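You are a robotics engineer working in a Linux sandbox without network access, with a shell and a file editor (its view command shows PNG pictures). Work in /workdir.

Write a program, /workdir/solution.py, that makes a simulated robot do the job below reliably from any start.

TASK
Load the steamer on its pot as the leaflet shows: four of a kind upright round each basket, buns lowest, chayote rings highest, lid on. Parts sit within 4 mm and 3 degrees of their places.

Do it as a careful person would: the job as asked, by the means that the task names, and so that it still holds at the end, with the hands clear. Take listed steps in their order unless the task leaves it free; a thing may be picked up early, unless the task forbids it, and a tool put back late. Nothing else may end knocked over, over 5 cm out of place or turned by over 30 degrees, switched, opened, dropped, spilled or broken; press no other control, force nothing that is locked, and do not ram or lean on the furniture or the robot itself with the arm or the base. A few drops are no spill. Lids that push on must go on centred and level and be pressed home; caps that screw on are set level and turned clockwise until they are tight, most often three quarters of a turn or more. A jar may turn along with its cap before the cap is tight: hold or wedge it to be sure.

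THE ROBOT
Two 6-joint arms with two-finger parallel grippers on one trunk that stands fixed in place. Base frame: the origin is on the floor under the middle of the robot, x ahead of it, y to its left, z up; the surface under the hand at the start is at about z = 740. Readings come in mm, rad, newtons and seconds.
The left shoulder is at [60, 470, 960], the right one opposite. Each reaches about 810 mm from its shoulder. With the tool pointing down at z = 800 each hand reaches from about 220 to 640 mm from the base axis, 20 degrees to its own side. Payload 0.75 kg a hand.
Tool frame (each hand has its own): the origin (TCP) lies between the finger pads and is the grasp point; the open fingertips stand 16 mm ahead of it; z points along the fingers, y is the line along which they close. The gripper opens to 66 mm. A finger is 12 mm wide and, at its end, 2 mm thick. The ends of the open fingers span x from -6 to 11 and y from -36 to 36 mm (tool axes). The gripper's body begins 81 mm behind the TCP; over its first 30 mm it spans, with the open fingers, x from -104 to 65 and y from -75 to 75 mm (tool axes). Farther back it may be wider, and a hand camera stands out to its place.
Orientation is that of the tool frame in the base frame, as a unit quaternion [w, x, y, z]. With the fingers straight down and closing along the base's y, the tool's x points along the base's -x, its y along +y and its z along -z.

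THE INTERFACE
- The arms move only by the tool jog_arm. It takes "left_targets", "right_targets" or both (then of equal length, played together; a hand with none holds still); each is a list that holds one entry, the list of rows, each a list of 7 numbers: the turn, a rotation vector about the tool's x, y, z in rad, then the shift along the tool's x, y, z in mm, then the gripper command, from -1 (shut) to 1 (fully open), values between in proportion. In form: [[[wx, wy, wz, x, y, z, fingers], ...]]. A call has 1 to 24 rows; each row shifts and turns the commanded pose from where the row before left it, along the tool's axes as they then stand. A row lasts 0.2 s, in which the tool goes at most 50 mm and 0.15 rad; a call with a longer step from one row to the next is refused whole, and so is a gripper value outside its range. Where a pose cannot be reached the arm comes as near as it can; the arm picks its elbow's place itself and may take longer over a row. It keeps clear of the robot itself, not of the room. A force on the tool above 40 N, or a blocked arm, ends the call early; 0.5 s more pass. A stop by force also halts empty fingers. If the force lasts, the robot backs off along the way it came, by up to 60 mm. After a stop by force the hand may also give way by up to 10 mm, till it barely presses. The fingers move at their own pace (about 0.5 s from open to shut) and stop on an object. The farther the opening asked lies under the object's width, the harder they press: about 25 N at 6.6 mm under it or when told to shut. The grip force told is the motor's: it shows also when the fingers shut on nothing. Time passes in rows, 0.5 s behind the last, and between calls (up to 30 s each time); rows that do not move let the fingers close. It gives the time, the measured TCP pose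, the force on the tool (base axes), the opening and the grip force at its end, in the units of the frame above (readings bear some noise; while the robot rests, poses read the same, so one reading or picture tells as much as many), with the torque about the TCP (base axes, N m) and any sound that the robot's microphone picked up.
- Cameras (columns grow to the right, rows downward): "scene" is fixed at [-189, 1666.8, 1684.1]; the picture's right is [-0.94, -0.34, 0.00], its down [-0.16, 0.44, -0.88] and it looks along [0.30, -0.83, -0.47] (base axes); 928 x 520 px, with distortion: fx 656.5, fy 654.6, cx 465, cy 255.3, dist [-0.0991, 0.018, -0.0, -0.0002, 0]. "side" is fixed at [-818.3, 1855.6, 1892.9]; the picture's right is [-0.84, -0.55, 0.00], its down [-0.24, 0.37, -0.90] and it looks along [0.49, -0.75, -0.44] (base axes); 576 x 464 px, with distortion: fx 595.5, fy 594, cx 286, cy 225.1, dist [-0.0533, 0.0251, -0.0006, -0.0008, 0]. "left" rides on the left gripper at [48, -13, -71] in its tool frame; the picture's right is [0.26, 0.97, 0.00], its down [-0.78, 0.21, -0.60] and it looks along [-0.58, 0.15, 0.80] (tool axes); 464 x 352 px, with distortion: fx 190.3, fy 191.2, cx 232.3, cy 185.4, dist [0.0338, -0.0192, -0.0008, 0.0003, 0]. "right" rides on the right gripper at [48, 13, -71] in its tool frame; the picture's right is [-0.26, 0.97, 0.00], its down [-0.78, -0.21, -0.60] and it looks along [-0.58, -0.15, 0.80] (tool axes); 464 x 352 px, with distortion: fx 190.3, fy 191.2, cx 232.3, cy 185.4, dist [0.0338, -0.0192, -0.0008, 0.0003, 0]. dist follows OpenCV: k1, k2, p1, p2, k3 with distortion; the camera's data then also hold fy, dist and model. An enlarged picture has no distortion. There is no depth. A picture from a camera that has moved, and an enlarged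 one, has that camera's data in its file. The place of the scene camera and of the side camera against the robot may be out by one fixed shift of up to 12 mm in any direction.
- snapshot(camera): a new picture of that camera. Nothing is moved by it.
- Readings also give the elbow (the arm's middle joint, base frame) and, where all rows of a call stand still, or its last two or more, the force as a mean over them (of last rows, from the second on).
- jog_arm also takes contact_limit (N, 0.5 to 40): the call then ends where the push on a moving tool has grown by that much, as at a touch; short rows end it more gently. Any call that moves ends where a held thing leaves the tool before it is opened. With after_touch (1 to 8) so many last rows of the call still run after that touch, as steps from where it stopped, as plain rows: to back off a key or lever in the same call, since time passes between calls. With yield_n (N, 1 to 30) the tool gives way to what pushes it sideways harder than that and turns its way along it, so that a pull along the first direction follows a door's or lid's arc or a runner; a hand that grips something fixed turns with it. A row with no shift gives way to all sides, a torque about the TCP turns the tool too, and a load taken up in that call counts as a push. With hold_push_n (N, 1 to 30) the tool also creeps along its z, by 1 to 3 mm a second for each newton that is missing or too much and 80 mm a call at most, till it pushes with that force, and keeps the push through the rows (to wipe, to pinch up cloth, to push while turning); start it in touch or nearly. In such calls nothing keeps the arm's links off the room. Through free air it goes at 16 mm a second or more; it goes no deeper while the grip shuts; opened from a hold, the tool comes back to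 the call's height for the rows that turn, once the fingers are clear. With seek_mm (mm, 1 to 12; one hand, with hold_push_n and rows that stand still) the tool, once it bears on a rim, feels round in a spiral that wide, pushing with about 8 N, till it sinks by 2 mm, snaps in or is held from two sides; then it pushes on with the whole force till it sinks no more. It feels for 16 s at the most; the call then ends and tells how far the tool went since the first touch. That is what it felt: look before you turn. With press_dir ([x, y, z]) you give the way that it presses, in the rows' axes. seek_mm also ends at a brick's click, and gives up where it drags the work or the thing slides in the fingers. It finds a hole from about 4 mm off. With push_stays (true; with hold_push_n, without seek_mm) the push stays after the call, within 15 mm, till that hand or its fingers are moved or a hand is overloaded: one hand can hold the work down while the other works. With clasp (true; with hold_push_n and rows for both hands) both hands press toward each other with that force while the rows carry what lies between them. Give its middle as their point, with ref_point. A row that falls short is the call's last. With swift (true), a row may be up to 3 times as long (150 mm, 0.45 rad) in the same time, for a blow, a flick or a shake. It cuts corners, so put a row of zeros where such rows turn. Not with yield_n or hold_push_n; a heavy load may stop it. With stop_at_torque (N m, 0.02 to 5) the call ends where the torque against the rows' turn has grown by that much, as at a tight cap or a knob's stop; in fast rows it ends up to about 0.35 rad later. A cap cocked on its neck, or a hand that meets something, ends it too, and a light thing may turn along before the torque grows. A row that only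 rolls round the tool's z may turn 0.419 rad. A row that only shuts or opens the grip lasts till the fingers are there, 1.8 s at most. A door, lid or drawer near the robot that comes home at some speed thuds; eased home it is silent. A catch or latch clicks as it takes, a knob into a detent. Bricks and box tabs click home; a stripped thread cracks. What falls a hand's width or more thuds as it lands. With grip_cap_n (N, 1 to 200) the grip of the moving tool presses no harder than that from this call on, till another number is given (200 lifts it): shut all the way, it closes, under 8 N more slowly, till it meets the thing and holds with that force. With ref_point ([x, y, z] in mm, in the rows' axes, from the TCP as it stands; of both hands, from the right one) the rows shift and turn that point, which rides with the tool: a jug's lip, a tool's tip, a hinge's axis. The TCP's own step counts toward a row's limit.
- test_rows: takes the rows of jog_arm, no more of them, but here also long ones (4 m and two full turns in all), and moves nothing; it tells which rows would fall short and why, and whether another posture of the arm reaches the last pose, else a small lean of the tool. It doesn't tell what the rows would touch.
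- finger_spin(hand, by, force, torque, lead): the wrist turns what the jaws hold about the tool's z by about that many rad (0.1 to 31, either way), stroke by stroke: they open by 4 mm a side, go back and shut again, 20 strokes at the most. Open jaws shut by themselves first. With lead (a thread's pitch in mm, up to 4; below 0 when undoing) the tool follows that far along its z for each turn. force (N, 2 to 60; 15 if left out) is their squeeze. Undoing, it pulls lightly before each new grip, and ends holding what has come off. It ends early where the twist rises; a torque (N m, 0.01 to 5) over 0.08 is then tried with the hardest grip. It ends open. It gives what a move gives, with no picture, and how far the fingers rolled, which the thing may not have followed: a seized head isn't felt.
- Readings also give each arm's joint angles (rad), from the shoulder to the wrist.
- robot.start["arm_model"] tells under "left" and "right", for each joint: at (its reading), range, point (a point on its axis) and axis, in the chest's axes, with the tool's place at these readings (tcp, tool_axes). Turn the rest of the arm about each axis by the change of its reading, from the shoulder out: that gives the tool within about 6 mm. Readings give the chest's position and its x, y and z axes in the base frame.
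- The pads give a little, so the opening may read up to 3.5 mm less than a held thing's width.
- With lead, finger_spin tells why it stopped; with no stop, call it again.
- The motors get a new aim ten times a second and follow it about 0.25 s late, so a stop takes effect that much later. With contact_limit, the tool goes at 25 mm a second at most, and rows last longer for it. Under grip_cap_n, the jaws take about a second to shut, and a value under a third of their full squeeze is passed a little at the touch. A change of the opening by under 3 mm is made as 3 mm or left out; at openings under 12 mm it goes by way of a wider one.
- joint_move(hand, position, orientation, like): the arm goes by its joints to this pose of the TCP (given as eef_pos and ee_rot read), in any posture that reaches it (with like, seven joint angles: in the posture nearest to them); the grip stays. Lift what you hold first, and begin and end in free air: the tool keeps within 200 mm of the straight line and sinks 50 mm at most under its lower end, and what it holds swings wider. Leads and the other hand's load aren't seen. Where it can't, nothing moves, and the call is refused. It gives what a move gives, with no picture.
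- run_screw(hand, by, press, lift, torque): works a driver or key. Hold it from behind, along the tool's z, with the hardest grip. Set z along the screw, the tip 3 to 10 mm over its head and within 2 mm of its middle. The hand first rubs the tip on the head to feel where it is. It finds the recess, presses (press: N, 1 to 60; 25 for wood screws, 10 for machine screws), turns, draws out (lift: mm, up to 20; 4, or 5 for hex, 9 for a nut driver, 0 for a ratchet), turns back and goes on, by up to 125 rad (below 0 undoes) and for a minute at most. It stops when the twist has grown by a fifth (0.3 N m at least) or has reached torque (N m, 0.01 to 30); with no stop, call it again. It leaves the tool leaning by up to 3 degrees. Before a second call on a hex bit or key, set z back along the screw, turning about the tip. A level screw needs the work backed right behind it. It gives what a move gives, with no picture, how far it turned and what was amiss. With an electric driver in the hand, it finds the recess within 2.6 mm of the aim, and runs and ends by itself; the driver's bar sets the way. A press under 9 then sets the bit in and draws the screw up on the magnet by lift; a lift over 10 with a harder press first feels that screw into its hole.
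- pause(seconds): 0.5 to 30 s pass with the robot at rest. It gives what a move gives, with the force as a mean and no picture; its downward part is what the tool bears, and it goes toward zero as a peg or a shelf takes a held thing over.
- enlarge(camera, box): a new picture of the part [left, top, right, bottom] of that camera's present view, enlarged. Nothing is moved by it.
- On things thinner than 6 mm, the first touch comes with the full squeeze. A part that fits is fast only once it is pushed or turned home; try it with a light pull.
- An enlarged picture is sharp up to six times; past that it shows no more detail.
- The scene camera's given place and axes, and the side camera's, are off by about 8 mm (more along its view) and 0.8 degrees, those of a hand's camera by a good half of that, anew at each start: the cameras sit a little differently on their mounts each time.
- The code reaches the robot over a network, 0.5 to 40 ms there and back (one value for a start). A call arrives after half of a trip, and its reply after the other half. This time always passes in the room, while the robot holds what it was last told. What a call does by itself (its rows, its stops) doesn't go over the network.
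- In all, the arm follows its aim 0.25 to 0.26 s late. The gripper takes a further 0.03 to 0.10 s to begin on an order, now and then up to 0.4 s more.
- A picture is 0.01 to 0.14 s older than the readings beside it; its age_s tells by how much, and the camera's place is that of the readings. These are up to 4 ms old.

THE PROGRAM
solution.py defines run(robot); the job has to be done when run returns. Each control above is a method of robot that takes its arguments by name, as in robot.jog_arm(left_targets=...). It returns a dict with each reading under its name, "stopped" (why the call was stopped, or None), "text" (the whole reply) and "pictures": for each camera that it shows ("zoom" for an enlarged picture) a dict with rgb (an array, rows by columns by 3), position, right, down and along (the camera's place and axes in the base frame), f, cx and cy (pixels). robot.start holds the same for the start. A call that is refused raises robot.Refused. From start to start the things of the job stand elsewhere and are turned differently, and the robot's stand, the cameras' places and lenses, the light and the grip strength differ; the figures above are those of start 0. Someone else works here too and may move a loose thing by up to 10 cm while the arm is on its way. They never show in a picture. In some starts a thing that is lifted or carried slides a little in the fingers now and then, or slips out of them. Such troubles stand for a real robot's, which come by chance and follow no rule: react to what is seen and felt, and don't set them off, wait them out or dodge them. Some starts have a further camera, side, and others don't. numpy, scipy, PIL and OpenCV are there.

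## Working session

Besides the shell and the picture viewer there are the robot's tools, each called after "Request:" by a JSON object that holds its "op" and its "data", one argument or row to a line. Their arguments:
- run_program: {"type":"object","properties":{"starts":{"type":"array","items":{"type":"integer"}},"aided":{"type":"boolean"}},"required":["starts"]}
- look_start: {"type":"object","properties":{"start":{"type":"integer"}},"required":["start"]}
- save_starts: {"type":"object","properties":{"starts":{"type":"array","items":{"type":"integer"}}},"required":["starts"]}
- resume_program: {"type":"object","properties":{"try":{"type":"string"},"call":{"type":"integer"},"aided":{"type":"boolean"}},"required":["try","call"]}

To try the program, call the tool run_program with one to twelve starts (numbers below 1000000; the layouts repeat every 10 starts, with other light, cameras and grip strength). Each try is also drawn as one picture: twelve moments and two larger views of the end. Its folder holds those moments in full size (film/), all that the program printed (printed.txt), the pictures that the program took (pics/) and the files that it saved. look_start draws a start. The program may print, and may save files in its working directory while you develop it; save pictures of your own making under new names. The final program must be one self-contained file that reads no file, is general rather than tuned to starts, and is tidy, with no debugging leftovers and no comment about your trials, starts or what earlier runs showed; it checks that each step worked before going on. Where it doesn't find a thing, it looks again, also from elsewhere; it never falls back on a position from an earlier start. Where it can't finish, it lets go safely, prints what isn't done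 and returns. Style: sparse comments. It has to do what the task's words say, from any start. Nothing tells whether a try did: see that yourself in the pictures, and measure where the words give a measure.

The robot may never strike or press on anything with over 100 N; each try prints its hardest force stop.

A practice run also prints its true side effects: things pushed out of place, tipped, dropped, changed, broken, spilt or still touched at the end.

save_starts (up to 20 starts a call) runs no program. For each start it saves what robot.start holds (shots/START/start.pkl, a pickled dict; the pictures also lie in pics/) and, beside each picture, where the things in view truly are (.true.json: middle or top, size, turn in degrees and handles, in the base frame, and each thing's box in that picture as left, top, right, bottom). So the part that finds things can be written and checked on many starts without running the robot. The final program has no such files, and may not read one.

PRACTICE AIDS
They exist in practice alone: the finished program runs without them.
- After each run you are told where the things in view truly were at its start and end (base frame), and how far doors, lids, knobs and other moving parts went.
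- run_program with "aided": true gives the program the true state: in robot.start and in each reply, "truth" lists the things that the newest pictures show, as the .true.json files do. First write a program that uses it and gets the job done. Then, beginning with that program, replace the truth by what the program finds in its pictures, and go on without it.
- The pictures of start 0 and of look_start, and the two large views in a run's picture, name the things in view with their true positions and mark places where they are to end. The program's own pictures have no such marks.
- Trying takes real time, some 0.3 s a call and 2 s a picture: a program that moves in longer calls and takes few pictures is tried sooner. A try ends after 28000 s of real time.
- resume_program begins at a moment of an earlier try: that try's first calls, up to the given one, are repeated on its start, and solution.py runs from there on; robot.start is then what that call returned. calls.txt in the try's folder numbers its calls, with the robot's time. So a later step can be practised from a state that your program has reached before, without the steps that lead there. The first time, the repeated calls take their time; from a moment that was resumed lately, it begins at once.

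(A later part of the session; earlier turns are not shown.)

```bash
cd /workdir && ls && wc -l src/*.py && cat dev/final.py && cat dev/build.sh
```

```text
__pycache__
dev
mosaic.py
pics
rect.py
runs
shots
solution.py
src
start0
tab.py
v
   235 src/a_geo.py
   233 src/b_view.py
   218 src/c_a_ware.py
   260 src/c_b_food.py
    86 src/d_calib.py
   336 src/e_arm.py
   347 src/f_scene.py
   346 src/g_ware.py
   314 src/h_food.py
   163 src/i_job.py
  2538 total
import glob,ast,re,builtins
s=''.join(open(f).read() for f in sorted(glob.glob('/workdir/src/?_*.py')))
s=''.join(l for l in s.splitlines(True) if not l.strip().startswith('self.log('))
open('/workdir/solution.py','w').write(s)
t=ast.parse(s)
words=re.findall(r'[A-Za-z_]\w*',s)
from collections import Counter
c=Counter(words)
print('used once:',[n.name for n in ast.walk(t) if isinstance(n,(ast.FunctionDef,ast.ClassDef)) and c[n.name]==1],
      [w for w in c if w.isupper() and c[w]==1 and len(w)>2],[a for a in set(re.findall(r'self\.(\w+)',s)) if c[a]==1])
for f in ast.walk(t):
    if isinstance(f,ast.FunctionDef):
        st={n.id for n in ast.walk(f) if isinstance(n,ast.Name) and isinstance(n.ctx,ast.Store)}|{a.arg for a in f.args.args}
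        ld={n.id for n in ast.walk(f) if isinstance(n,ast.Name) and isinstance(n.ctx,ast.Load)}
        if st-ld-{'_','self'}: print('unused in',f.name,st-ld-{'_','self'})
allst={n.id for n in ast.walk(t) if isinstance(n,ast.Name) and isinstance(n.ctx,ast.Store)}|{n.name for n in ast.walk(t) if isinstance(n,(ast.FunctionDef,ast.ClassDef))}|{n.arg for n in ast.walk(t) if isinstance(n,ast.arg)}|{(a.asname or a.name) for n in ast.walk(t) if isinstance(n,(ast.Import,ast.ImportFrom)) for a in n.names}|{n.name for n in ast.walk(t) if isinstance(n,ast.ExceptHandler)}
print('undefined:',{n.id for n in ast.walk(t) if isinstance(n,ast.Name)}-allst-set(dir(builtins)))
print(s.count('\n'),'lines; longest',max(map(len,s.splitlines())))
#!/bin/bash
cd /workdir; cat src/?_*.py > solution.py; for f in "$@"; do cat dev/$f.py >> solution.py; done; python3 -m py_compile solution.py && wc -l solution.py
```

```bash
cd /workdir && cat src/g_ware.py
```

```text
# ---------------------------------------------------------------- taking and leaving

def ease(arm, p, R, width, posts, own, rise, ground=TABLE):
    """Rates poses by the room round the hand and by how well the arm reaches them; own is what it grips."""
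    q = arm.model.joints(p, R)
    good = arm.reaches(p, R, -0.06) & arm.reaches(p + rise * UP, R, -0.07) & (p[..., 0] > 195)
    rating = np.full(good.shape, -99.0)
    if good.any():
        p, R, q = p[good], R[good], q[good]
        near = [post for post in posts if apart(p, post.top).min() < post.radius + 220 and post.top[2] > MAT]
        fingers, housing = gripper_points(width)
        room = np.min([clearance(carried(p, R, fingers), near, ground - 2),
                       clearance(carried(p, R, housing), near + own, MAT) - 5,
                       clearance(arm.forearm(q), posts + own) - 30], 0)
        strain = 8 * (0.65 + ELBOW_STRAIGHT - q[:, 2]).clip(0) + 25 * (0.03 - joint_margin(q)).clip(0)
        lean = np.arccos(-R[:, 2, 2].clip(-1, 1))
        rating[good] = np.interp(room, [-20, 0.5, 5, 20], [-80, 0.5, 5.25, 6]) - strain - 1.2 * lean
    return rating


def joint_rating(taking, setting):
    return np.minimum(taking, setting) + 0.2 * (taking + setting)


def wall_grips(radius, places):
    around, flip, lean = grid(places, (-1, 1), degrees(-35, 40, 5))
    yaw = around + flip * np.pi / 2
    tips, R = radius * heading(around) + 18 * np.tan(lean)[:, None] * heading(yaw) - 27 * UP, tool_axes(yaw, lean)
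    return Grip(tips - R @ FINGERTIP, R)


def basket_grips():
    """The pads lie flat on one of the wall's sixteen sides, so that shutting them does not twist the basket."""
    return wall_grips(70.8, degrees(11.25, 348.75, 22.5))


def knob_grips():
    yaw, lean = grid(degrees(0, 350, 10), degrees(-20, 50, 5))
    R = tool_axes(yaw, lean)
    return Grip((KNOB_HEIGHT - 4) * UP - R @ (PAD - [0, 0, 3]), R)


class Handler(Survey):

    def lose(self, thing, why):
        for things in (self.loose, self.served):
            if thing in things:
                things.remove(thing)
        raise Trouble(f'a {thing.kind} {why}')

    def seek(self, thing, look):
        """Gives a thing up if a look shows a new one of its kind elsewhere, which is then taken to be it."""
        self.loose.remove(thing)
        known = self.loose[:]
        look()
        found = [other for other in self.loose if other.kind == thing.kind and other not in known]
        if found:
            nearest = min(found, key=lambda other: apart(other.at, thing.at))
            if apart(nearest.at, thing.at) > 20:
                raise Trouble(f'a {thing.kind} has been moved')
            self.loose.remove(nearest)
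            thing.at, thing.axes = nearest.at, nearest.axes
        self.loose.append(thing)

    def grasp(self, arm, thing):
        """Food is held softly; what lies on the stack is met softly, so as not to jolt the food under it."""
        if thing.kind in FOODS or thing.at[2] > POT_RIM + 30:
            arm.set_fingers(0, 3.5)
        if thing.kind not in FOODS:
            arm.set_fingers(0, 200)

    def take(self, arm, thing, p, R, opening, rise):
        """Hovers over a thing, corrects the grip at p, R by a last look, and shuts the fingers on it."""
        food = FOODS.get(thing.kind)
        arm.preset_fingers(opening)
        for _ in range(2):
            self.move(arm, p + rise * (UP if food else thing.axes[:, 2]), R, gap=110 if food else 35)
            if food:
                views, firm = [arm.look_closely(surroundings(thing))], np.diag([0.02, 0.02, 2.0])
                seen = food_in(views, thing, 15, firm, 150, 0.35 if thing in self.served else 0.5, 0.4)
                seen = seen or food_in(views, thing, 2, firm, 150, 0.55, 0.4)
            else:
                seen = ware_in(arm.look(), [thing], (6, 6, 1, 0.004, 0.004), 10)
            self.log('hover', arm.side, thing, seen)
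            if not seen or norm(seen.at - thing.at) > 15 or seen.tilt > thing.tilt + 0.5:
                raise Trouble(f'a {thing.kind} is not where it was')
            shift = seen.at - thing.at
            p, thing.at = p + shift, seen.at
            if norm(shift) < 6:
                break
        miss = arm.lower(p, R, PAD, 1.3, *((1.5, 1.5) if food or thing.kind == 'lid' else (3, 3)))
        self.log('down', miss)
        if norm(miss) > 6:
            raise Trouble(f'the hand did not get down to a {thing.kind}')
        self.grasp(arm, thing)
        p, R = arm.pose()
        if food:
            thing.at = thing.at - R[:, 1] * (R[:, 1] @ (thing.at - p))
        self.log('shut', thing.kind, arm.width)
        if not grips_well(arm, thing):
            arm.set_fingers(opening)
            raise Trouble(f'the fingers missed a {thing.kind}')
        arm.hold(thing)
        arm.origin = p, R, opening, rise, self.served if thing in self.served else self.loose
        for things in (self.loose, self.served):
            if thing in things:
                things.remove(thing)

    def leave(self, arm, opening, rise, things):
        """Opens the fingers, lifts the hand, and enters what it held among the things."""
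        thing = arm.holding()
        arm.set_fingers(opening)
        arm.let_go()
        things.append(thing)
        arm.rise(rise, 0.3)
        return thing

    def put_back(self, arm):
        p, R, opening, rise, things = arm.origin
        arm.rise(rise)
        self.move(arm, p + rise * UP, R, 0.6)
        arm.lower(p + UP, R, PAD, 2, 2, 2)
        self.leave(arm, opening, rise, things)


def grips_well(arm, thing):
    low, high = {'pot': (2, 12), 'basket': (1.8, 10), 'lid': (12, 24)}.get(thing.kind, (20, 47))
    return low < arm.width < high


# ---------------------------------------------------------------- baskets and lid

class Stacker(Handler):
    """The left hand stacks, while the right camera watches."""

    def place_for(self, kind):
        """Where a basket or the lid is to sit, using its play to stay over the pot."""
        pot, below = self.stack[0], self.stack[-1]
        inward = at_height(pot.at - below.at, 0)
        return below.at + PITCH[kind] * UP + inward * min(1, 0.7 / (norm(inward) + 1e-9))

    def seated(self, thing):
        """The pose that a free thing over the stack may have sunk into, if any."""
        place = self.place_for(thing.kind)
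        return [Thing(thing.kind, place, about(2, thing.yaw))] if apart(thing.at, place) < 30 else []

    def examine_ware(self, arm, thing):
        eyes = []
        for _ in range(2):
            self.aim_at(arm, thing.at, 200, 1.3, eyes)
            view = arm.look_closely(surroundings(thing))
            eyes.append(view.at)
            seen = ware_in(view, [thing] + self.seated(thing))
            if seen:
                thing.at, thing.axes = seen.at, seen.axes
                return
            self.seek(thing, lambda: self.notice_ware(arm.look(), thing.at, 200))
        self.lose(thing, 'is not where it was')

    def plan_stacking(self, arm, thing, opening):
        """The grip, and the thing's axes as it comes down with one edge dipped."""
        grips, place = knob_grips() if thing.kind == 'lid' else basket_grips(), self.place_for(thing.kind)
        dipped = unit((-grips.p - grips.R @ (FINGERTIP + [9, 0, 0])) * [1, 1, 0])
        yaws = self.stack[0].yaw + degrees(0, 270, 90 if thing.kind == 'lid' else 180)
        options = about(2, yaws)[:, None] @ turn(DIP * np.cross(UP, dipped))
        posts, eye = self.posts(thing), place + 190 * unit(at_height(arm.mate.shoulder - place, 0)) + 170 * UP
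        taking = ease(arm, *grips.hand(thing.at, thing.axes), opening, posts, [Post(thing.at, 76)], 45)
        setting = np.array([ease(arm, *grips.hand(place, axes), opening, posts, [Post(place, 76)], 35)
                            for axes in options])
        p, R = (part[setting > -9] for part in grips.hand(place, options))
        hindrance = np.zeros(setting.shape)
        hindrance[setting > -9] = (3 * (1.15 - arm.model.joints(p, R)[:, 2]).clip(0)
                                   + 6 * hidden_share(circle(place, 72, 12), eye, arm.body(p, R, 10)))
        rating = joint_rating(self.vary(taking), setting)
        which, index = np.unravel_index((rating - hindrance).argmax(), rating.shape)
        self.log('plan', thing.kind, taking[index], setting[which, index], hindrance[which, index], grips[index])
        if rating[which, index] < -4:
            raise Trouble(f'no grip was found that takes the {thing.kind} to the steamer')
        return grips[index], options[which, index]

    def view_of_stack(self, arm, *things):
        """The other camera's view of the stack's top and of the things, without the hand."""
        view = arm.mate.look_closely(np.concatenate([surroundings(thing) for thing in (self.stack[-1], *things)]))
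        for part in gripper_points(arm.width + 6):
            view.hide(carried(*arm.pose(), part))
        return view

    def watch(self, arm, thing):
        """Measures the thing in or under the hand, which may have sagged or slid."""
        view, (p, R) = self.view_of_stack(arm, thing), arm.pose()
        pad = p + R @ PAD
        hinge = unit(np.cross(UP, thing.at - pad)) if thing.kind == 'basket' else R[:, 1]
        swings = [np.zeros(3)] + [angle * axis for axis in (hinge, R[:, 1]) for angle in (0.12, -0.12, 0.24)]
        guesses = [Thing(thing.kind, pad + turn(swing) @ (thing.at - pad) - drop * UP, turn(swing) @ thing.axes)
                   for swing in swings for drop in (0, 8)]
        seen = ware_in(view, guesses if arm.held else self.seated(thing) + guesses)
        self.log('watch', thing, seen, self.stack[-1])
        if seen and thing.kind == 'basket' and slats(view, seen.at, seen.axes[:, 2])[1] < SLAT_CONTRAST:
            seen = along_slats(arm.look(), seen)
            self.log('own', seen)
        if not seen:
            self.watched_from.append(view.at)
            raise Trouble(f'the {thing.kind} was not seen over the steamer')
        thing.at, thing.axes = seen.at, seen.axes
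        if arm.held:
            arm.hold(thing)
        return thing

    def approach(self, arm, axes):
        """Carries the held thing to the stack, which is measured while the thing is still beside it."""
        place = self.place_for(arm.held.kind)
        way = unit(at_height(arm.shoulder - place, 0))
        arm.travel(*arm.grip.hand(place + 45 * UP + 150 * way, axes), self.posts(), 0.7)
        view = self.view_of_stack(arm)
        view.hide(arm.holding().hull())
        if not self.track_stack(view):
            self.watched_from.append(view.at)
            raise Trouble('the steamer is not where it was')
        arm.line(*arm.grip.hand(place + 45 * UP + 15 * way, axes), 0.5)
        self.watch(arm, arm.holding())
        self.align_arms(arm)

    def align_arms(self, arm):
        """Turns the right arm's world about the stack, so that both cameras agree on a held basket's heading."""
        own = arm.held.kind == 'basket' and along_slats(arm.look(), arm.held)
        if own:
            applied = np.median(self.skews)
            self.skews.append(applied + wrap(own.yaw - arm.held.yaw, np.pi))
            angle, pivot = np.median(self.skews) - applied, self.stack[-1].at
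            self.log('align', np.degrees(angle), np.degrees(self.skews))
            self.right.model.swing(pivot, angle)
            for thing in [arm.held] + self.pieces():
                thing.at, thing.axes = pivot + about(2, angle) @ (thing.at - pivot), about(2, angle) @ thing.axes
            arm.hold(arm.held)

    def seat(self, arm, axes):
        """Lowers the held thing until its foot is inside the rim below."""
        kind = arm.held.kind
        depth = HEIGHT[kind]
        seat = self.place_for(kind) - depth * UP

        def steer(height, *tolerances):
            foot = arm.grip.point - depth * arm.grip.R[2]
            return arm.settle(seat + height * UP, foot, *tolerances, axes=axes @ arm.grip.R)

        def misfit():
            held = self.watch(arm, arm.holding())
            return held.at - depth * held.axes[:, 2] - seat, turn_vector(held.axes @ axes.T)

        for _ in range(6):
            arm.line(*arm.grip.hand(seat + 20 * UP + depth * axes[:, 2], axes), 0.25)
            if norm(misfit()[1]) > 0.03:
                continue
            self.align_arms(arm)
            for _ in range(3):
                steer(14, 0.7, 2.0, 2.0)
                shift, spin = misfit()
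                if norm(shift[:2]) < 1.1 and abs(spin[2]) < 0.016:
                    break
            self.log('over', shift, np.degrees(spin))
            for height, across in ((9, 1.0), (4, 2.0)):
                steer(height, across, 2.5, 1.0, 4)
            shift, spin = misfit()
            self.log('in', shift, np.degrees(spin), np.degrees(arm.held.tilt))
            if norm(shift[:2]) < 2.6 and shift[2] < 5.8 and arm.held.tilt < 0.075 and abs(spin[2]) < 0.025:
                return
        raise Trouble(f'the {kind} did not go into the rim below')

    def lies_on_stack(self, thing):
        return apart(thing.at, self.stack[-1].at) < 95

    def take_off(self, arm, thing, grip, opening):
        """Brings what lies badly on the stack to the roomiest place from which a basket or the lid was taken."""
        place = max(self.vacated, key=lambda at: min(apart(at, other.at) for other in self.ware()))
        place = at_height(place, MAT + HEIGHT[thing.kind])
        p, R = grip.hand(place, about(2, degrees(0, 345, 15)))
        best = ease(arm, p, R, opening, self.posts(thing), [Post(place, 76)], 45).argmax()
        self.take(arm, thing, *grip.hand(thing.at, thing.axes), opening, 45)
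        arm.origin = p[best], R[best], opening, 45, self.loose
        self.unsure = True
        self.put_back(arm)

    def stack_up(self, kind, tolerance):
        """Adds a basket or the lid, unless one has to come off first or the food has to be looked at again."""
        arm = self.left
        askew = [thing for thing in self.loose if thing.kind == kind and self.lies_on_stack(thing)]
        thing, opening = askew[0] if askew else self.search(kind), 38 if kind == 'lid' else 22
        self.examine_ware(arm, thing)
        grip, axes = self.plan_stacking(arm, thing, opening)
        if self.lies_on_stack(thing):
            return self.take_off(arm, thing, grip, opening)
        if self.unsure and self.served:
            return
        self.vacated.append(thing.at)
        clear_of = arm.body(*grip.hand(self.place_for(kind) + 25 * UP, axes), 10)
        self.aim_at(arm.mate, self.stack[-1].at + 55 * UP, 240, 0.72, self.watched_from, clear_of)
        if not self.track_stack(self.view_of_stack(arm)):
            self.watched_from.append(arm.mate.model.camera(arm.mate.q)[0])
            self.find_stack()
            raise Trouble('the steamer has been moved')
        self.take(arm, thing, *grip.hand(thing.at, thing.axes), opening, 45)
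        arm.rise(85)
        self.approach(arm, axes)
        self.seat(arm, axes)
        self.leave(arm, opening, 45, self.loose)
        self.watch(arm, thing)
        off, spin = thing.at - self.place_for(kind), wrap(thing.yaw - self.stack[0].yaw, np.pi / 2)
        self.log('done', kind, off, np.degrees(thing.tilt), np.degrees(spin))
        centred = apart(thing.at, self.stack[0].at) < tolerance
        if not centred or abs(off[2]) > 2.5 or thing.tilt > 0.03 or abs(spin) > 0.03:
            raise Trouble(f'the {kind} does not sit right')
        self.loose.remove(thing)
        self.stack.append(Thing(kind, thing.at, about(2, thing.yaw)))
        self.served.clear()
        self.watched_from.clear()

    def shift_pot(self, most):
        """Slides the empty pot over bare table, to where a hand reaches all round it."""
        pot, points = self.stack[0], self.ground + (POT_RIM - TABLE) * UP
        spans = np.array([apart(points, arm.shoulder) for arm in self.arms])
        cost = (spans.min(0).clip(585) + 0.1 * apart(points, pot.at) + 3 * (spans[0] - 675).clip(0)
                + 20 * (apart(points, pot.at) - most).clip(0) + 1e4 * ((self.room < 84) | (points[:, 2] > POT_RIM)))
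        for thing in self.loose:
            cost += 1e4 * (apart(points, thing.at) < (135 if thing.kind in FOODS else 190))
        if cost.min() > 1e4:
            raise Trouble('there is no room for the pot within reach')
        goal, grips, posts = points[cost.argmin()], wall_grips(73.0, degrees(0, 350, 10)), self.posts(pot)
        by_handle = np.abs(unit(grips.p)[:, 0]) > 0.5
        ratings = [joint_rating(*(ease(arm, *grips.hand(at, pot.axes), 30, posts, [Post(at, 78)], 45)
                                  for at in (pot.at, goal))) - 9 * by_handle for arm in self.arms]
        which, index = np.unravel_index(self.vary(np.array(ratings)).argmax(), np.shape(ratings))
        self.log('pot', pot, goal, which, ratings[which][index], grips[index])
        if ratings[which][index] < -4:
            raise Trouble('no grip was found for the pot')
        arm = self.arms[which]
        self.take(arm, pot, *grips[index].hand(pot.at, pot.axes), 30, 45)
        (p, R), start = arm.pose(), pot.at
        try:
            arm.line(p + at_height(goal - start, 0), R, 0.08)
        finally:
            self.leave(arm, 30, 45, [])
            pot.at, pot.axes = at_height(pot.at, POT_RIM), about(2, pot.yaw)
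            self.shifts.append(apart(pot.at, start))
        self.find_stack()
```

```bash
cd /workdir && cat src/c_a_ware.py && cat src/i_job.py
```

```text
# ---------------------------------------------------------------- pot, baskets and lid

@dataclass(eq=False)
class Thing:
    """Pot, basket and lid are placed by the middle of their top, food by the middle of its body."""
    kind: str
    at: np.ndarray
    axes: np.ndarray

    @property
    def yaw(self):
        return bearing(self.axes[:, 0])

    @property
    def tilt(self):
        return tilt_of(self.axes[:, 2])

    def hull(self):
        """Points round the thing."""
        axis = self.axes[:, 2]
        if self.kind in FOODS:
            profile = FOODS[self.kind].profile[[0, 2, -2, -1]]
            return np.concatenate([circle(self.at + z * axis, radius, 8, axis) for radius, z in profile])
        return np.concatenate([circle(self.at - z * axis, 77, 16, axis) for z in (0, HEIGHT[self.kind])])


def tipped(axis):
    """The shortest turn that takes the vertical to an axis."""
    return turn(unit(np.cross(UP, axis) + [1e-9, 0, 0]) * tilt_of(axis))


def slats(view, at, axis):
    """Axes whose x lies across the slats of a basket, and the slats' contrast."""
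    step, size, axes = 1.5, 1024, tipped(axis)
    flat = square(60, step)
    points = at - BASKET_DEPTH * axis + flat @ axes[:, :2].T
    ways = points - view.at
    mouth = view.at + ways * ((at - view.at) @ axis / (ways @ axis))[..., None]
    seen = view.sees(points) & (norm(flat) < 60) & (norm(mouth - at) < 66)
    if seen.sum() < 500:
        return axes, 0.0
    shade = sample(view.light + 2 * view.yellowness, view.project(points))
    shade = (shade - blur_within(shade, seen, 5)) * blur(seen, 1.5) * seen
    waves = np.stack(np.meshgrid(*[np.fft.fftfreq(size, step)] * 2, indexing='ij'), -1)
    power = np.abs(np.fft.fft2(shade, (size, size))) ** 2 * (np.abs(norm(waves) * SLAT_PITCH - 1) < 0.15)
    peak = waves.reshape(-1, 2)[power.argmax()]
    weights = (power - 0.6 * power.max()).clip(0) * (norm(waves - peak) < 0.2 / SLAT_PITCH)
    return axes @ about(2, bearing(np.tensordot(weights, waves))), np.sqrt(power.max()) / seen.sum()


def along_slats(view, basket):
    """The basket turned to where the view shows its slats, if it shows them."""
    across, contrast = slats(view, basket.at, basket.axes[:, 2])
    if contrast >= SLAT_CONTRAST:
        return Thing('basket', basket.at, across @ about(2, np.pi * (across[:, 0] @ basket.axes[:, 0] < 0)))


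def handle_yaw(views, at):
    """Heading of the line through the pot's two handles."""
    bars = [(x, side * 22, 0, 1) for x in (84, 88, 92, 96) for side in (-1, 1)]
    bars += [(102.5, y, 1, 0) for y in (-12, -4, 4, 12)]
    bars = np.array(bars + [(-x, y, dx, dy) for x, y, dx, dy in bars])
    flat = bars[:, :2] + np.array([0, -7.5, 7.5])[:, None, None] * bars[:, 2:]
    angles = degrees(0, 179.75, 0.25)
    points = at - 17 * UP + np.einsum('aij,knj->akni', about(2, angles)[:, :, :2], flat)
    scores, counts = np.zeros(len(angles)), np.zeros(len(angles))
    for view in views:
        ways = unit(view.at - points)
        seen = view.sees(points) & (norm(points + ways * (17 / ways[..., 2:]) - at) > 78)
        shade = sample(view.light, view.project(points))
        scores += (np.clip(shade[:, 1:].min(1) - shade[:, 0], -0.1, 1.0) * seen.all(1)).sum(1)
        counts += seen.all(1).sum(1)
    scores /= np.maximum(counts, counts.max() / 2 + 1)
    offsets = wrap(angles - angles[scores.argmax()], np.pi)
    weights = (scores - 0.7 * scores.max()).clip(0) * (np.abs(offsets) < 0.1) + 1e-12
    return angles[scores.argmax()] + np.average(offsets, weights=weights)


def weave(view, at, axes):
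    """The lid's pose up to whole squares of its weave, and the weave's contrast."""
    flat, middle = square(64, 1.5), at - 2 * axes[:, 2]
    points = middle + flat @ axes[:, :2].T
    seen = view.sees(points) & (norm(flat) < 64) & (norm(flat) > 12)
    if seen.sum() < 800:
        return at, axes, 0.0
    shade = np.log(sample(view.rgb[..., 2], view.project(points)) + 10)
    shade = (blur_within(shade, seen, 1.2) - blur_within(shade, seen, 2.5)).clip(-0.1, 0.1)[seen]
    rays = points[seen] - view.at
    radii = norm(flat[seen] - flat[seen].mean(0))

    def frame(x):
        return view.at + (middle - view.at) * (1 + x[3]), axes @ turn([x[0], x[1], 0]) @ about(2, x[2])

    def waves(x, reach):
        origin, turned = frame(x)
        lengths = (origin - view.at) @ turned[:, 2] / (rays @ turned[:, 2])
        spots = (view.at - origin + rays * lengths[:, None]) @ turned[:, :2]
        weights = np.exp(-(radii / reach) ** 2)
        return (weights * shade) @ np.exp(1j * np.pi * spots @ [[1, 1], [1, -1]] / WEAVE_PITCH) / weights.sum()

    def fading(x, reach):
        return -np.sqrt(np.abs(waves(x, reach)).prod())

    x = min(itertools.product([0], [0], degrees(-45, 42, 3), (-0.05, 0, 0.05)), key=lambda x: fading(x, 30))
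    for reach in (30, 90):
        options = {'initial_simplex': x + 0.02 * np.eye(5, 4), 'xatol': 5e-4, 'fatol': 1e-4}
        x = minimize(fading, x, args=(reach,), method='Nelder-Mead', options=options).x
    origin, turned = frame(x)
    shift = np.angle(waves(x, 90) * [-1, 1]) @ [[1, 1], [1, -1]] * WEAVE_PITCH / (2 * np.pi)
    return origin + turned @ np.r_[shift, 2], turned, -fading(x, 90) / shade.std()


def lid_in(view, near):
    at, axes = near.at, near.axes
    for _ in range(2):
        at, axes, contrast = weave(view, at, axes)
        cells = square(2, 1).reshape(-1, 2)
        middles = at + WEAVE_PITCH * cells @ axes[:, :2].T
        rings = [middles[:, None] + circle(np.zeros(3), radius, 60, axes[:, 2]) for radius in (73, 77)]
        seen = view.sees(rings[0]) & view.sees(rings[1])
        steps = norm(sample(view.rgb, view.project(rings[0])) - sample(view.rgb, view.project(rings[1])))
        edges = (np.minimum(steps, 70) * seen).sum(1) / (seen.sum(1) + 5)
        at, axes = middles[edges.argmax()], axes @ about(2, cells[edges.argmax()].sum() % 2 * np.pi / 2)
    if contrast > 0.25 and edges.max() > 15:
        return Thing('lid', at, axes @ about(2, np.pi * (axes[:, 0] @ near.axes[:, 0] < 0)))


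def rim_contrast(view, centres, axis, band):
    """How well rims with these middles lie on the picture's edges."""
    rings = [centres[..., None, :] + circle(np.zeros(3), radius, 60, axis)
             for radius in (band[0] + 2, np.mean(band), band[1] - 2)]
    outside, top, inside = (sample(view.rgb, view.project(ring)) for ring in rings)
    seen = view.sees(rings[0]) & view.sees(rings[2])
    edges = np.sqrt(np.minimum(norm(top - outside), 70) * np.minimum(norm(top - inside) + 10, 70))
    return (edges * seen).sum(-1) / (seen.sum(-1) + 5)


def rim_in(view, guesses, loose, least):
    kind, fits = guesses[0].kind, []
    band = POT_BAND if kind == 'pot' else BASKET_BAND
    for near in guesses:
        axis, shifts = near.axes[:, 2], square(15, 1.5).reshape(-1, 2) @ near.axes[:, :2].T
        shift = shifts[(rim_contrast(view, near.at + shifts, axis, band) - 0.03 * norm(shifts) ** 2).argmax()]
        for start in (near.at, near.at + shift):
            fit = fit_rim([view], start, band, loose, (4, 3, 2, 1.5), axis)
            if fit and len(fit[2][0].rays) > least and norm(fit[0] - near.at) < 28 and fit[2][0].share > 0.68:
                fits.append(fit[2][0])
        if near is guesses[0] and any(fit.share > 0.88 for fit in fits):
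            break
    if fits:
        best = max(fits, key=lambda fit: rim_contrast(view, fit.centre, fit.axis, band) + 10 * fit.share)
        seen = Thing(kind, best.centre, tipped(best.axis) @ tipped(guesses[0].axes[:, 2]).T @ guesses[0].axes)
        return kind == 'basket' and along_slats(view, seen) or seen


def ware_in(view, guesses, loose=(10, 10, 10, 0.05, 0.05), least=35):
    """The pot, a basket or the lid, measured near one of the poses that it is thought to have."""
    if guesses[0].kind == 'lid':
        return next(filter(None, (lid_in(view, near) for near in guesses)), None)
    return rim_in(view, guesses, loose, least)


def baskets_in(view, centre, half):
    found = []
    for sighting in find_rims(view, BASKET_BAND, centre, half, 0):
        axes, contrast = slats(view, sighting.centre, sighting.axis)
        if contrast > SLAT_CONTRAST and view.steepness(sighting.centre) > 0.55:
            found.append((Thing('basket', sighting.centre, axes), sighting))
    return found


def lids_in(view, centre, half):
    points, pixels, seen = view.plan_view(centre, half, 3.0)
    bamboo = sample(view.bamboo().astype(np.float32), pixels) * seen
    cover = [cv2.filter2D(bamboo, -1, disc(*radii, 3), borderType=cv2.BORDER_CONSTANT) for radii in ((0, 72), (81, 93))]
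    guesses = [points[i, j] for i, j in peaks(cover[0] - 0.7 * cover[1], 0.45, 35)]
    lids = [lid_in(view, Thing('lid', at, np.eye(3))) for at in guesses if view.steepness(at) > 0.6]
    return [lid for lid in lids if lid]


def level_in(view, kind, centre, half):
    """Baskets or lids with their tops in a level square."""
    return [basket for basket, _ in baskets_in(view, centre, half)] if kind == 'basket' else lids_in(view, centre, half)


def leaning_in(view, kind, centre, half, others):
    """A basket or the lid that lies in a level square with one edge propped up, away from the other places."""
    centre = at_height(centre, MAT + HEIGHT[kind] + 15)
    points, pixels, seen = view.plan_view(centre, half + 100, 2.0)
    bamboo, green = sample(blur(view.bamboo(), 1), pixels) * seen, np.log(sample(view.rgb[..., 1], pixels) + 20)
    ridge = np.clip(blur(green, 0.8) - blur(green, 3), -0.04, 0.08) / 0.08 * bamboo
    ridge = blur(cv2.dilate(np.float32(ridge), np.ones((2, 2))), 0.7)
    likely = (cv2.filter2D(bamboo, -1, disc(0, 50, 2)) > 0.6) & (norm(points - centre) < half)
    for other in others:
        likely &= norm(points - view.on_plane(view.project(other), centre[2])) > 60
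    places, guesses = points[::2, ::2][likely[::2, ::2]], []
    if not len(places):
        return None
    for tilt, way, ground in itertools.product(degrees(6, 48, 6), degrees(0, 345, 15), (TABLE, MAT)):
        axis = np.sin(tilt) * heading(way) + np.cos(tilt) * UP
        height = ground + 68 * np.sin(tilt) + HEIGHT[kind] * axis[2]
        tops = view.at + (places - view.at) * (height - view.at[2]) / (centre - view.at)[2]
        rays = tops[:, None] + circle(-view.at, 72, 36, axis)
        cells = (view.at + rays * (centre - view.at)[2] / rays[..., 2:] - points[0, 0]) / 2
        scores = sample(ridge, cells[..., 1::-1]).mean(1)
        guesses.append((scores.max(), Thing(kind, tops[scores.argmax()], tipped(axis))))
    distinct = []
    for guess in best_first(guesses):
        if len(distinct) < 8 and all(norm(guess.axes[:, 2] - other.axes[:, 2]) > 0.2 for other in distinct):
            distinct.append(guess)
    fits = [fit for fit in (ware_in(view, [guess], (10, 10, 5, 0.12, 0.12)) for guess in distinct) if fit]
    if kind == 'lid':
        return next(iter(fits), None)
    contrasts = {fit: slats(view, fit.at, fit.axes[:, 2])[1] for fit in fits}
    return max((fit for fit in fits if contrasts[fit] > SLAT_CONTRAST), default=None,
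               key=lambda fit: rim_contrast(view, fit.at, fit.axes[:, 2], BASKET_BAND) + 200 * contrasts[fit])


# ---------------------------------------------------------------- the job

class Cook(Server):
    """Goes through the leaflet's steps, and tries again where one fails."""

    @property
    def faults(self):
        """What can end a step; a fit to a useless picture ends in one of the last three."""
        return Trouble, self.robot.Refused, ValueError, IndexError, cv2.error

    def free_hands(self):
        for arm in self.arms:
            if arm.held:
                arm.set_fingers(0)
                if grips_well(arm, arm.held):
                    self.put_back(arm)
                else:
                    self.note_fall(arm)
            elif clearance(arm.body(*arm.pose()), self.posts()) < 12:
                arm.set_fingers(max(arm.width, 33 * (arm.fingers + 1)))
                arm.rise(50, 0.3)

    def take_stock(self):
        """Reads both arms anew, since a stop takes away their aims."""
        reply = self.robot.pause(seconds=1.0)
        for arm in self.arms:
            arm.note(reply)
            arm.aim = None

    def recover(self, trouble):
        """Gets both hands empty and clear after a step that failed."""
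        for _ in range(4):
            try:
                if isinstance(trouble, (Halt, self.robot.Refused)):
                    self.take_stock()
                return self.free_hands()
            except self.faults as further:
                self.log('T', len(self.robot.log), 'in recovery', str(further)[:90])
                trouble = further
                self.setbacks += 1
        raise trouble

    def note_fall(self, arm):
        """Enters a thing that has slipped out, at the place under the hand."""
        thing, top = arm.holding(), self.stack[-1]
        arm.let_go()
        arm.rise(40)
        print(f'A {thing.kind} has slipped out of the {arm.side} hand.')
        self.unsure = self.unsure or apart(thing.at, top.at) < 150
        if thing.kind in FOODS:
            level = MAT + FOODS[thing.kind].foot
        else:
            level = MAT + HEIGHT[thing.kind]
            self.fallen.add(thing.kind)
        if apart(thing.at, top.at) > 70:
            self.loose.append(Thing(thing.kind, at_height(thing.at, level), about(2, thing.yaw)))
        elif thing.kind not in FOODS:
            level = self.place_for(thing.kind)[2]
            self.loose.append(Thing(thing.kind, at_height(thing.at, level), about(2, thing.yaw)))

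    def attempt(self, step, *arguments):
        """Does a step; after a failure, gets ready for another attempt."""
        try:
            step(*arguments)
        except self.faults as trouble:
            self.log('T', len(self.robot.log), (str(trouble) if isinstance(trouble, Trouble) else repr(trouble))[:90])
            self.setbacks += 1
            self.recover(trouble)
            if self.setbacks > 8:
                raise
            if self.setbacks > 2:
                self.tidy_up()
            return False
        self.setbacks = 0
        return True

    def insist(self, step, *arguments):
        while not self.attempt(step, *arguments):
            pass

    def stack_next(self, kind, tolerance):
        """The empty pot is first slid nearer if need be, by more than a few cm only as a last resort."""
        while len(self.stack) == 1 and len(self.shifts) < 4:
            pot, again = self.stack[0], sum(self.shifts) > 30
            self.stack.append(Thing('basket', self.place_for('basket'), pot.axes))
            worst = self.slot_ratings('bun').max(0).min()
            self.stack.pop()
            if worst > (-3.5 if again else -1.3) and apart(pot.at, self.left.shoulder) < (715 if again else 700):
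                break
            self.shift_pot(42 if again else 42 - sum(self.shifts))
        self.stack_up(kind, tolerance)

    def put_on(self, kind):
        """Stacks a basket or the lid; where that has gone amiss, the food under it is gone over anew."""
        level = len(self.stack)
        for tolerance in np.linspace(2.9, 3.7, 6):
            self.insist(self.stack_next, kind, tolerance)
            if len(self.stack) > level:
                return
            if level > 1:
                self.fill(self.kinds_left()[0])
        raise Trouble(f'the {kind} would not sit right')

    def review_food(self, kind):
        """Examines the other pieces if this kind is not to be found, since one may have been mistaken."""
        pieces = self.pieces()
        for piece in pieces:
            piece.kind = piece.kind if piece.kind in self.kinds_left() else kind
        if self.setbacks > 3 and all(piece.kind != kind for piece in pieces):
            for piece in pieces:
                if piece in self.loose:
                    self.examine_food(piece)

    def serve_next(self, kind, tolerance):
        self.review_food(kind)
        astray = [piece for piece in self.served if self.misfit(piece, kind) > tolerance]
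        piece = max(astray, key=lambda piece: self.vary(self.misfit(piece, kind) / 50)) if astray else self.search(kind)
        if not astray:
            self.examine_food(piece)
        self.serve(kind, piece)

    def fill(self, kind):
        """Serves until a look into the basket shows four pieces in their places."""
        for step in range(45):
            tolerance = min(2.6 + 0.07 * max(step - 14, 0), 3.6)
            full = len(self.served) == 4 and all(self.misfit(piece, kind) < tolerance for piece in self.served)
            if full or self.unsure:
                setbacks, self.setbacks = self.setbacks, 0
                self.insist(self.check_basket)
                self.setbacks = setbacks
                if len(self.served) == 4 and all(self.misfit(piece, kind) < tolerance + 0.2 for piece in self.served):
                    return
            self.attempt(self.serve_next, kind, tolerance)
        raise Trouble(f'the {kind}s did not get into their places')

    def tidy_up(self):
        """Puts down what is held, and takes both hands away."""
        for arm in 2 * self.arms:
            try:
                self.free_hands()
                self.park(arm)
            except self.faults:
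                self.take_stock()


def run(robot):
    cook = Cook(robot)
    steps = [('find the pot and the parts', cook.insist, cook.survey)]
    for kind in FOODS:
        steps += [(f'put on the basket for the {kind}s', cook.put_on, 'basket'),
                  (f'set four {kind}s round it', cook.fill, kind)]
    steps.append(('put on the lid', cook.put_on, 'lid'))
    try:
        while steps:
            _, step, *arguments = steps[0]
            step(*arguments)
            steps.pop(0)
        print('The steamer is loaded.')
    except cook.faults as trouble:
        print(f'Stopped because {trouble}. Not done: ' + '; '.join(step[0] for step in steps) + '.')
    cook.tidy_up()
```

```bash
cd /workdir && cat dev/load.py && cat /tmp/n.py; cat dev/spy.py dev/retry.py; ls /tmp/*.pkl; ls runs | tail -12
```

```text
import glob,pickle,time,sys,json,os
def _src(upto='z'):
    return ''.join(open(f).read() for f in sorted(glob.glob('/workdir/src/?_*.py')) if os.path.basename(f)[0]<=upto)
exec(compile(_src(),'/tmp/all.py','exec'));open('/tmp/all.py','w').write(_src())
np.set_printoptions(precision=2,suppress=True,linewidth=200)
def sheet(ims,cols=4,name='a',scale=1):
    ims=[np.clip(i,0,255).astype(np.uint8) for i in ims];ims=[i if i.ndim==3 else np.dstack([i]*3) for i in ims]
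    H=max(i.shape[0] for i in ims);W=max(i.shape[1] for i in ims)
    ims=[np.pad(i,((0,H-i.shape[0]),(0,W-i.shape[1]),(0,0))) for i in ims]
    while len(ims)%cols: ims.append(ims[0]*0)
    im=np.vstack([np.hstack(ims[i:i+cols]) for i in range(0,len(ims),cols)])
    if scale!=1: im=cv2.resize(im,None,fx=scale,fy=scale,interpolation=cv2.INTER_AREA if scale<1 else cv2.INTER_CUBIC)
    cv2.imwrite(f'/workdir/v/{name}.png',im[...,::-1])
def dots(im,u,col=(0,255,0),r=0,k=1):
    for p in np.reshape(u,(-1,2)):
        if np.abs(p).max()<5000: cv2.circle(im,(int(round((p[0]+.5)*k-.5)),int(round((p[1]+.5)*k-.5))),r,col,-1)
def start_of(s): return pickle.load(open(f'/workdir/shots/{s}/start.pkl','rb'))
def truth_of(s):
    th={}
    for f in glob.glob(f'/workdir/shots/{s}/pics/*.true.json'):
        for t in json.load(open(f))['things']: th[(t['name'],tuple(t['centre']))]=t
    return list(th.values())
def spy(run):
    return pickle.loads(b''.join(open(f,'rb').read() for f in sorted(glob.glob(f'/workdir/runs/{run}/spy.pkl*'))))
def pic_of(entry):
    p=list(entry[2]['pictures'].values())[0];return {**p,'rgb':cv2.imdecode(p['rgb'],1)}
def aims_of(d,side):
    out=[];p=R=None
    for n,(name,k,r) in enumerate(d['log']):
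        if name=='joint_move' and k['hand']==side:
            w,x,y,z=k['orientation'];p=np.array(k['position']);R=Rotation.from_quat([x,y,z,w]).as_matrix();A=[solve_chain(p-SHOULDER[side],R)]
        elif name=='jog_arm' and side+'_targets' in k:
            A=[]
            for row in k[side+'_targets'][0]:
                p=p+R@row[3:6];R=R@turn(row[:3]);A.append(solve_chain(p-SHOULDER[side],R))
        elif name=='pause' and p is not None: A=[solve_chain(p-SHOULDER[side],R)]
        else: continue
        pp,RR=read_pose(r,side);out.append((n,np.array(A),solve_chain(pp-SHOULDER[side],RR),r))
    return out

def model_from_start(start,side):
    m=ArmModel(side,start);View(m,start['pictures'][side],66).balance_white();return m
class Replay:
    """Feeds a logged try back to the program; raises End where the log is used up or the calls differ."""
    class Refused(Exception): pass
    class End(BaseException): pass
    def __init__(s,run): s.d=spy(run);s.start=s.d['start'];s.n=0;s.notes=[];s.t=0
    @property
    def log(s): return range(s.n)
    def __getattr__(s,name):
        def call(**k):
            if s.n>=len(s.d['log']) or s.d['log'][s.n][0]!=name: raise Replay.End(f'{s.n} {name}')
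            r=s.d['log'][s.n][2];s.n+=1
            if isinstance(r,str): raise s.Refused(r)
            return {'text':'',**r,'pictures':{c:{**p,'rgb':cv2.imdecode(p['rgb'],1)} for c,p in r['pictures'].items()}}
        return call
def pics(d,side=None): return [(n,pic_of(e)) for n,e in enumerate(d['log']) if e[0] in('snapshot','enlarge') and side in(None,e[1]['camera'])]
def cal_of(d,side,w=None):
    m=model_from_start(d['start'],side);m.set([n for n in d['notes'] if n[1]=='cal'][-1][2+(side=='right')]);return m
def width_at(d,n,side):
    return [e[2][side+'_gripper_width'] for e in d['log'][:n] if isinstance(e[2],dict) and side+'_gripper_width' in e[2]][-1]
def view_at(d,n,m):
    side=d['log'][n][1]['camera'];return View(m,pic_of(d['log'][n]),width_at(d,n,side))
exec(open('/workdir/dev/load.py').read())
run,a,b=sys.argv[1],int(sys.argv[2]),int(sys.argv[3])
d=spy(run)
def f(x):
    if isinstance(x,dict) and 'kind' in x: return f"<{x['kind']} {x['at'].round(1)} tilt {np.degrees(np.arccos(np.clip(x['axes'][2,2],-1,1))):.0f}>"
    if isinstance(x,(list,tuple)): return '['+' '.join(f(i) for i in x)+']'
    if isinstance(x,float): return f'{x:.2f}'
    return str(x)
for n in d['notes']:
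    if a<=n[0]<=b and n[1] not in('cal','world'): print(*[f(x) for x in n])


import pickle as _pk, time as _tm
np.set_printoptions(precision=1, suppress=True, linewidth=200)
def plain(x):
    if isinstance(x, (list, tuple)): return type(x)(plain(i) for i in x)
    if isinstance(x, dict): return {k: plain(v) for k, v in x.items()}
    if isinstance(x, (Thing, Grip)): return dict(x.__dict__)
    return x
class Spy:
    def __init__(s, robot):
        s.r = robot; s.start = robot.start; s.Refused = robot.Refused; s.log = []; s.notes = []; s.truth = {}; s.t = 0
    def __getattr__(s, name):
        f = getattr(s.r, name)
        def call(**k):
            try: r = f(**k)
            except s.r.Refused as e:
                print('REFUSED', name, e); s.log.append((name, k, str(e))); raise
            keep = {a: b for a, b in r.items() if a not in ('text', 'pictures')}
            keep['pictures'] = {c: {**p, 'rgb': cv2.imencode('.png', p['rgb'])[1]} for c, p in r.get('pictures', {}).items()}
            if r.get('stopped'): keep['text'] = r['text']
            s.t = r.get('t', s.t); s.log.append((name, k, keep)); s.last = r
            return r
        return call
    def save(s):
        s.notes = plain(s.notes)
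        blob = _pk.dumps(dict(start={k: v for k, v in s.start.items() if k != 'text'}, log=s.log, notes=s.notes))
        for i in range(0, len(blob), 30000000): open('spy.pkl' + (str(i // 30000000) if i else ''), 'wb').write(blob[i:i + 30000000])

def log(self, *a):
    import copy
    self.robot.notes.append((len(self.robot.log), *copy.deepcopy(a)))
    if a[0] == 'T': print(*a)
Scene.log = log
go = run

def run(robot):
    import traceback
    robot = Spy(robot)
    try: go(robot)
    except Exception as e:
        open('trace.txt', 'w').write(traceback.format_exc()); print('EXC', repr(e), [f'{f.name}:{f.lineno}' for f in traceback.extract_tb(e.__traceback__)][-4:])
    finally: robot.save()


_grasp, _stack_up = Handler.grasp, Stacker.stack_up
def grasp(self, arm, thing):
    if thing.kind not in FOODS and thing.at[2] > POT_RIM + 30:
        self.log('regrip', thing.kind)
    _grasp(self, arm, thing)
Handler.grasp = grasp
def stack_up(self, kind, tolerance):
    _stack_up(self, kind, -1 if tolerance < 2.95 else tolerance)
Stacker.stack_up = stack_up
/tmp/L.pkl
/tmp/OUT.pkl
/tmp/cases_030_start178.pkl
/tmp/cases_030_start187.pkl
/tmp/cook_017_start0.pkl
/tmp/cook_017_start1.pkl
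/tmp/cook_017_start2.pkl
/tmp/cook_017_start3.pkl
/tmp/cook_017_start4.pkl
/tmp/cook_017_start5.pkl
/tmp/cook_017_start6.pkl
/tmp/cook_017_start7.pkl
/tmp/cook_017_start8.pkl
/tmp/cook_017_start9.pkl
/tmp/cook_020_start0.pkl
/tmp/cook_020_start1.pkl
/tmp/cook_020_start2.pkl
/tmp/cook_020_start3.pkl
/tmp/cook_020_start4.pkl
/tmp/cook_020_start5.pkl
/tmp/cook_020_start6.pkl
/tmp/cook_020_start7.pkl
/tmp/cook_020_start8.pkl
/tmp/cook_020_start9.pkl
/tmp/cook_022_start100.pkl
/tmp/cook_022_start112.pkl
/tmp/cook_022_start113.pkl
/tmp/cook_022_start114.pkl
/tmp/cook_022_start115.pkl
/tmp/cook_022_start116.pkl
/tmp/cook_022_start117.pkl
/tmp/cook_022_start118.pkl
/tmp/cook_022_start119.pkl
/tmp/cook_022_start120.pkl
/tmp/cook_022_start121.pkl
/tmp/cook_023_start121.pkl
/tmp/cook_023_start122.pkl
/tmp/cook_023_start123.pkl
/tmp/cook_023_start124.pkl
/tmp/cook_023_start125.pkl
/tmp/cook_023_start126.pkl
/tmp/cook_023_start127.pkl
/tmp/cook_023_start128.pkl
/tmp/cook_023_start129.pkl
/tmp/cook_023_start130.pkl
/tmp/cook_024_start137.pkl
/tmp/cook_025_start151.pkl
/tmp/cook_025_start154.pkl
/tmp/cook_025_start156.pkl
/tmp/cook_025_start157.pkl
/tmp/cook_025_start158.pkl
/tmp/cook_025_start159.pkl
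/tmp/deck.pkl
/tmp/grips.pkl
/tmp/kC.pkl
/tmp/kinds.pkl
/tmp/res_a.pkl
/tmp/res_b.pkl
/tmp/res_c.pkl
/tmp/res_old.pkl
/tmp/rows.pkl
/tmp/ware_0.pkl
/tmp/ware_1.pkl
/tmp/ware_2.pkl
/tmp/ware_3.pkl
/tmp/ware_4.pkl
/tmp/ware_5.pkl
032_start179
032_start186
032_start196
032_start199
033_start179
033_start186
033_start191
033_start195
033_start196
033_start197
033_start198
033_start199
```

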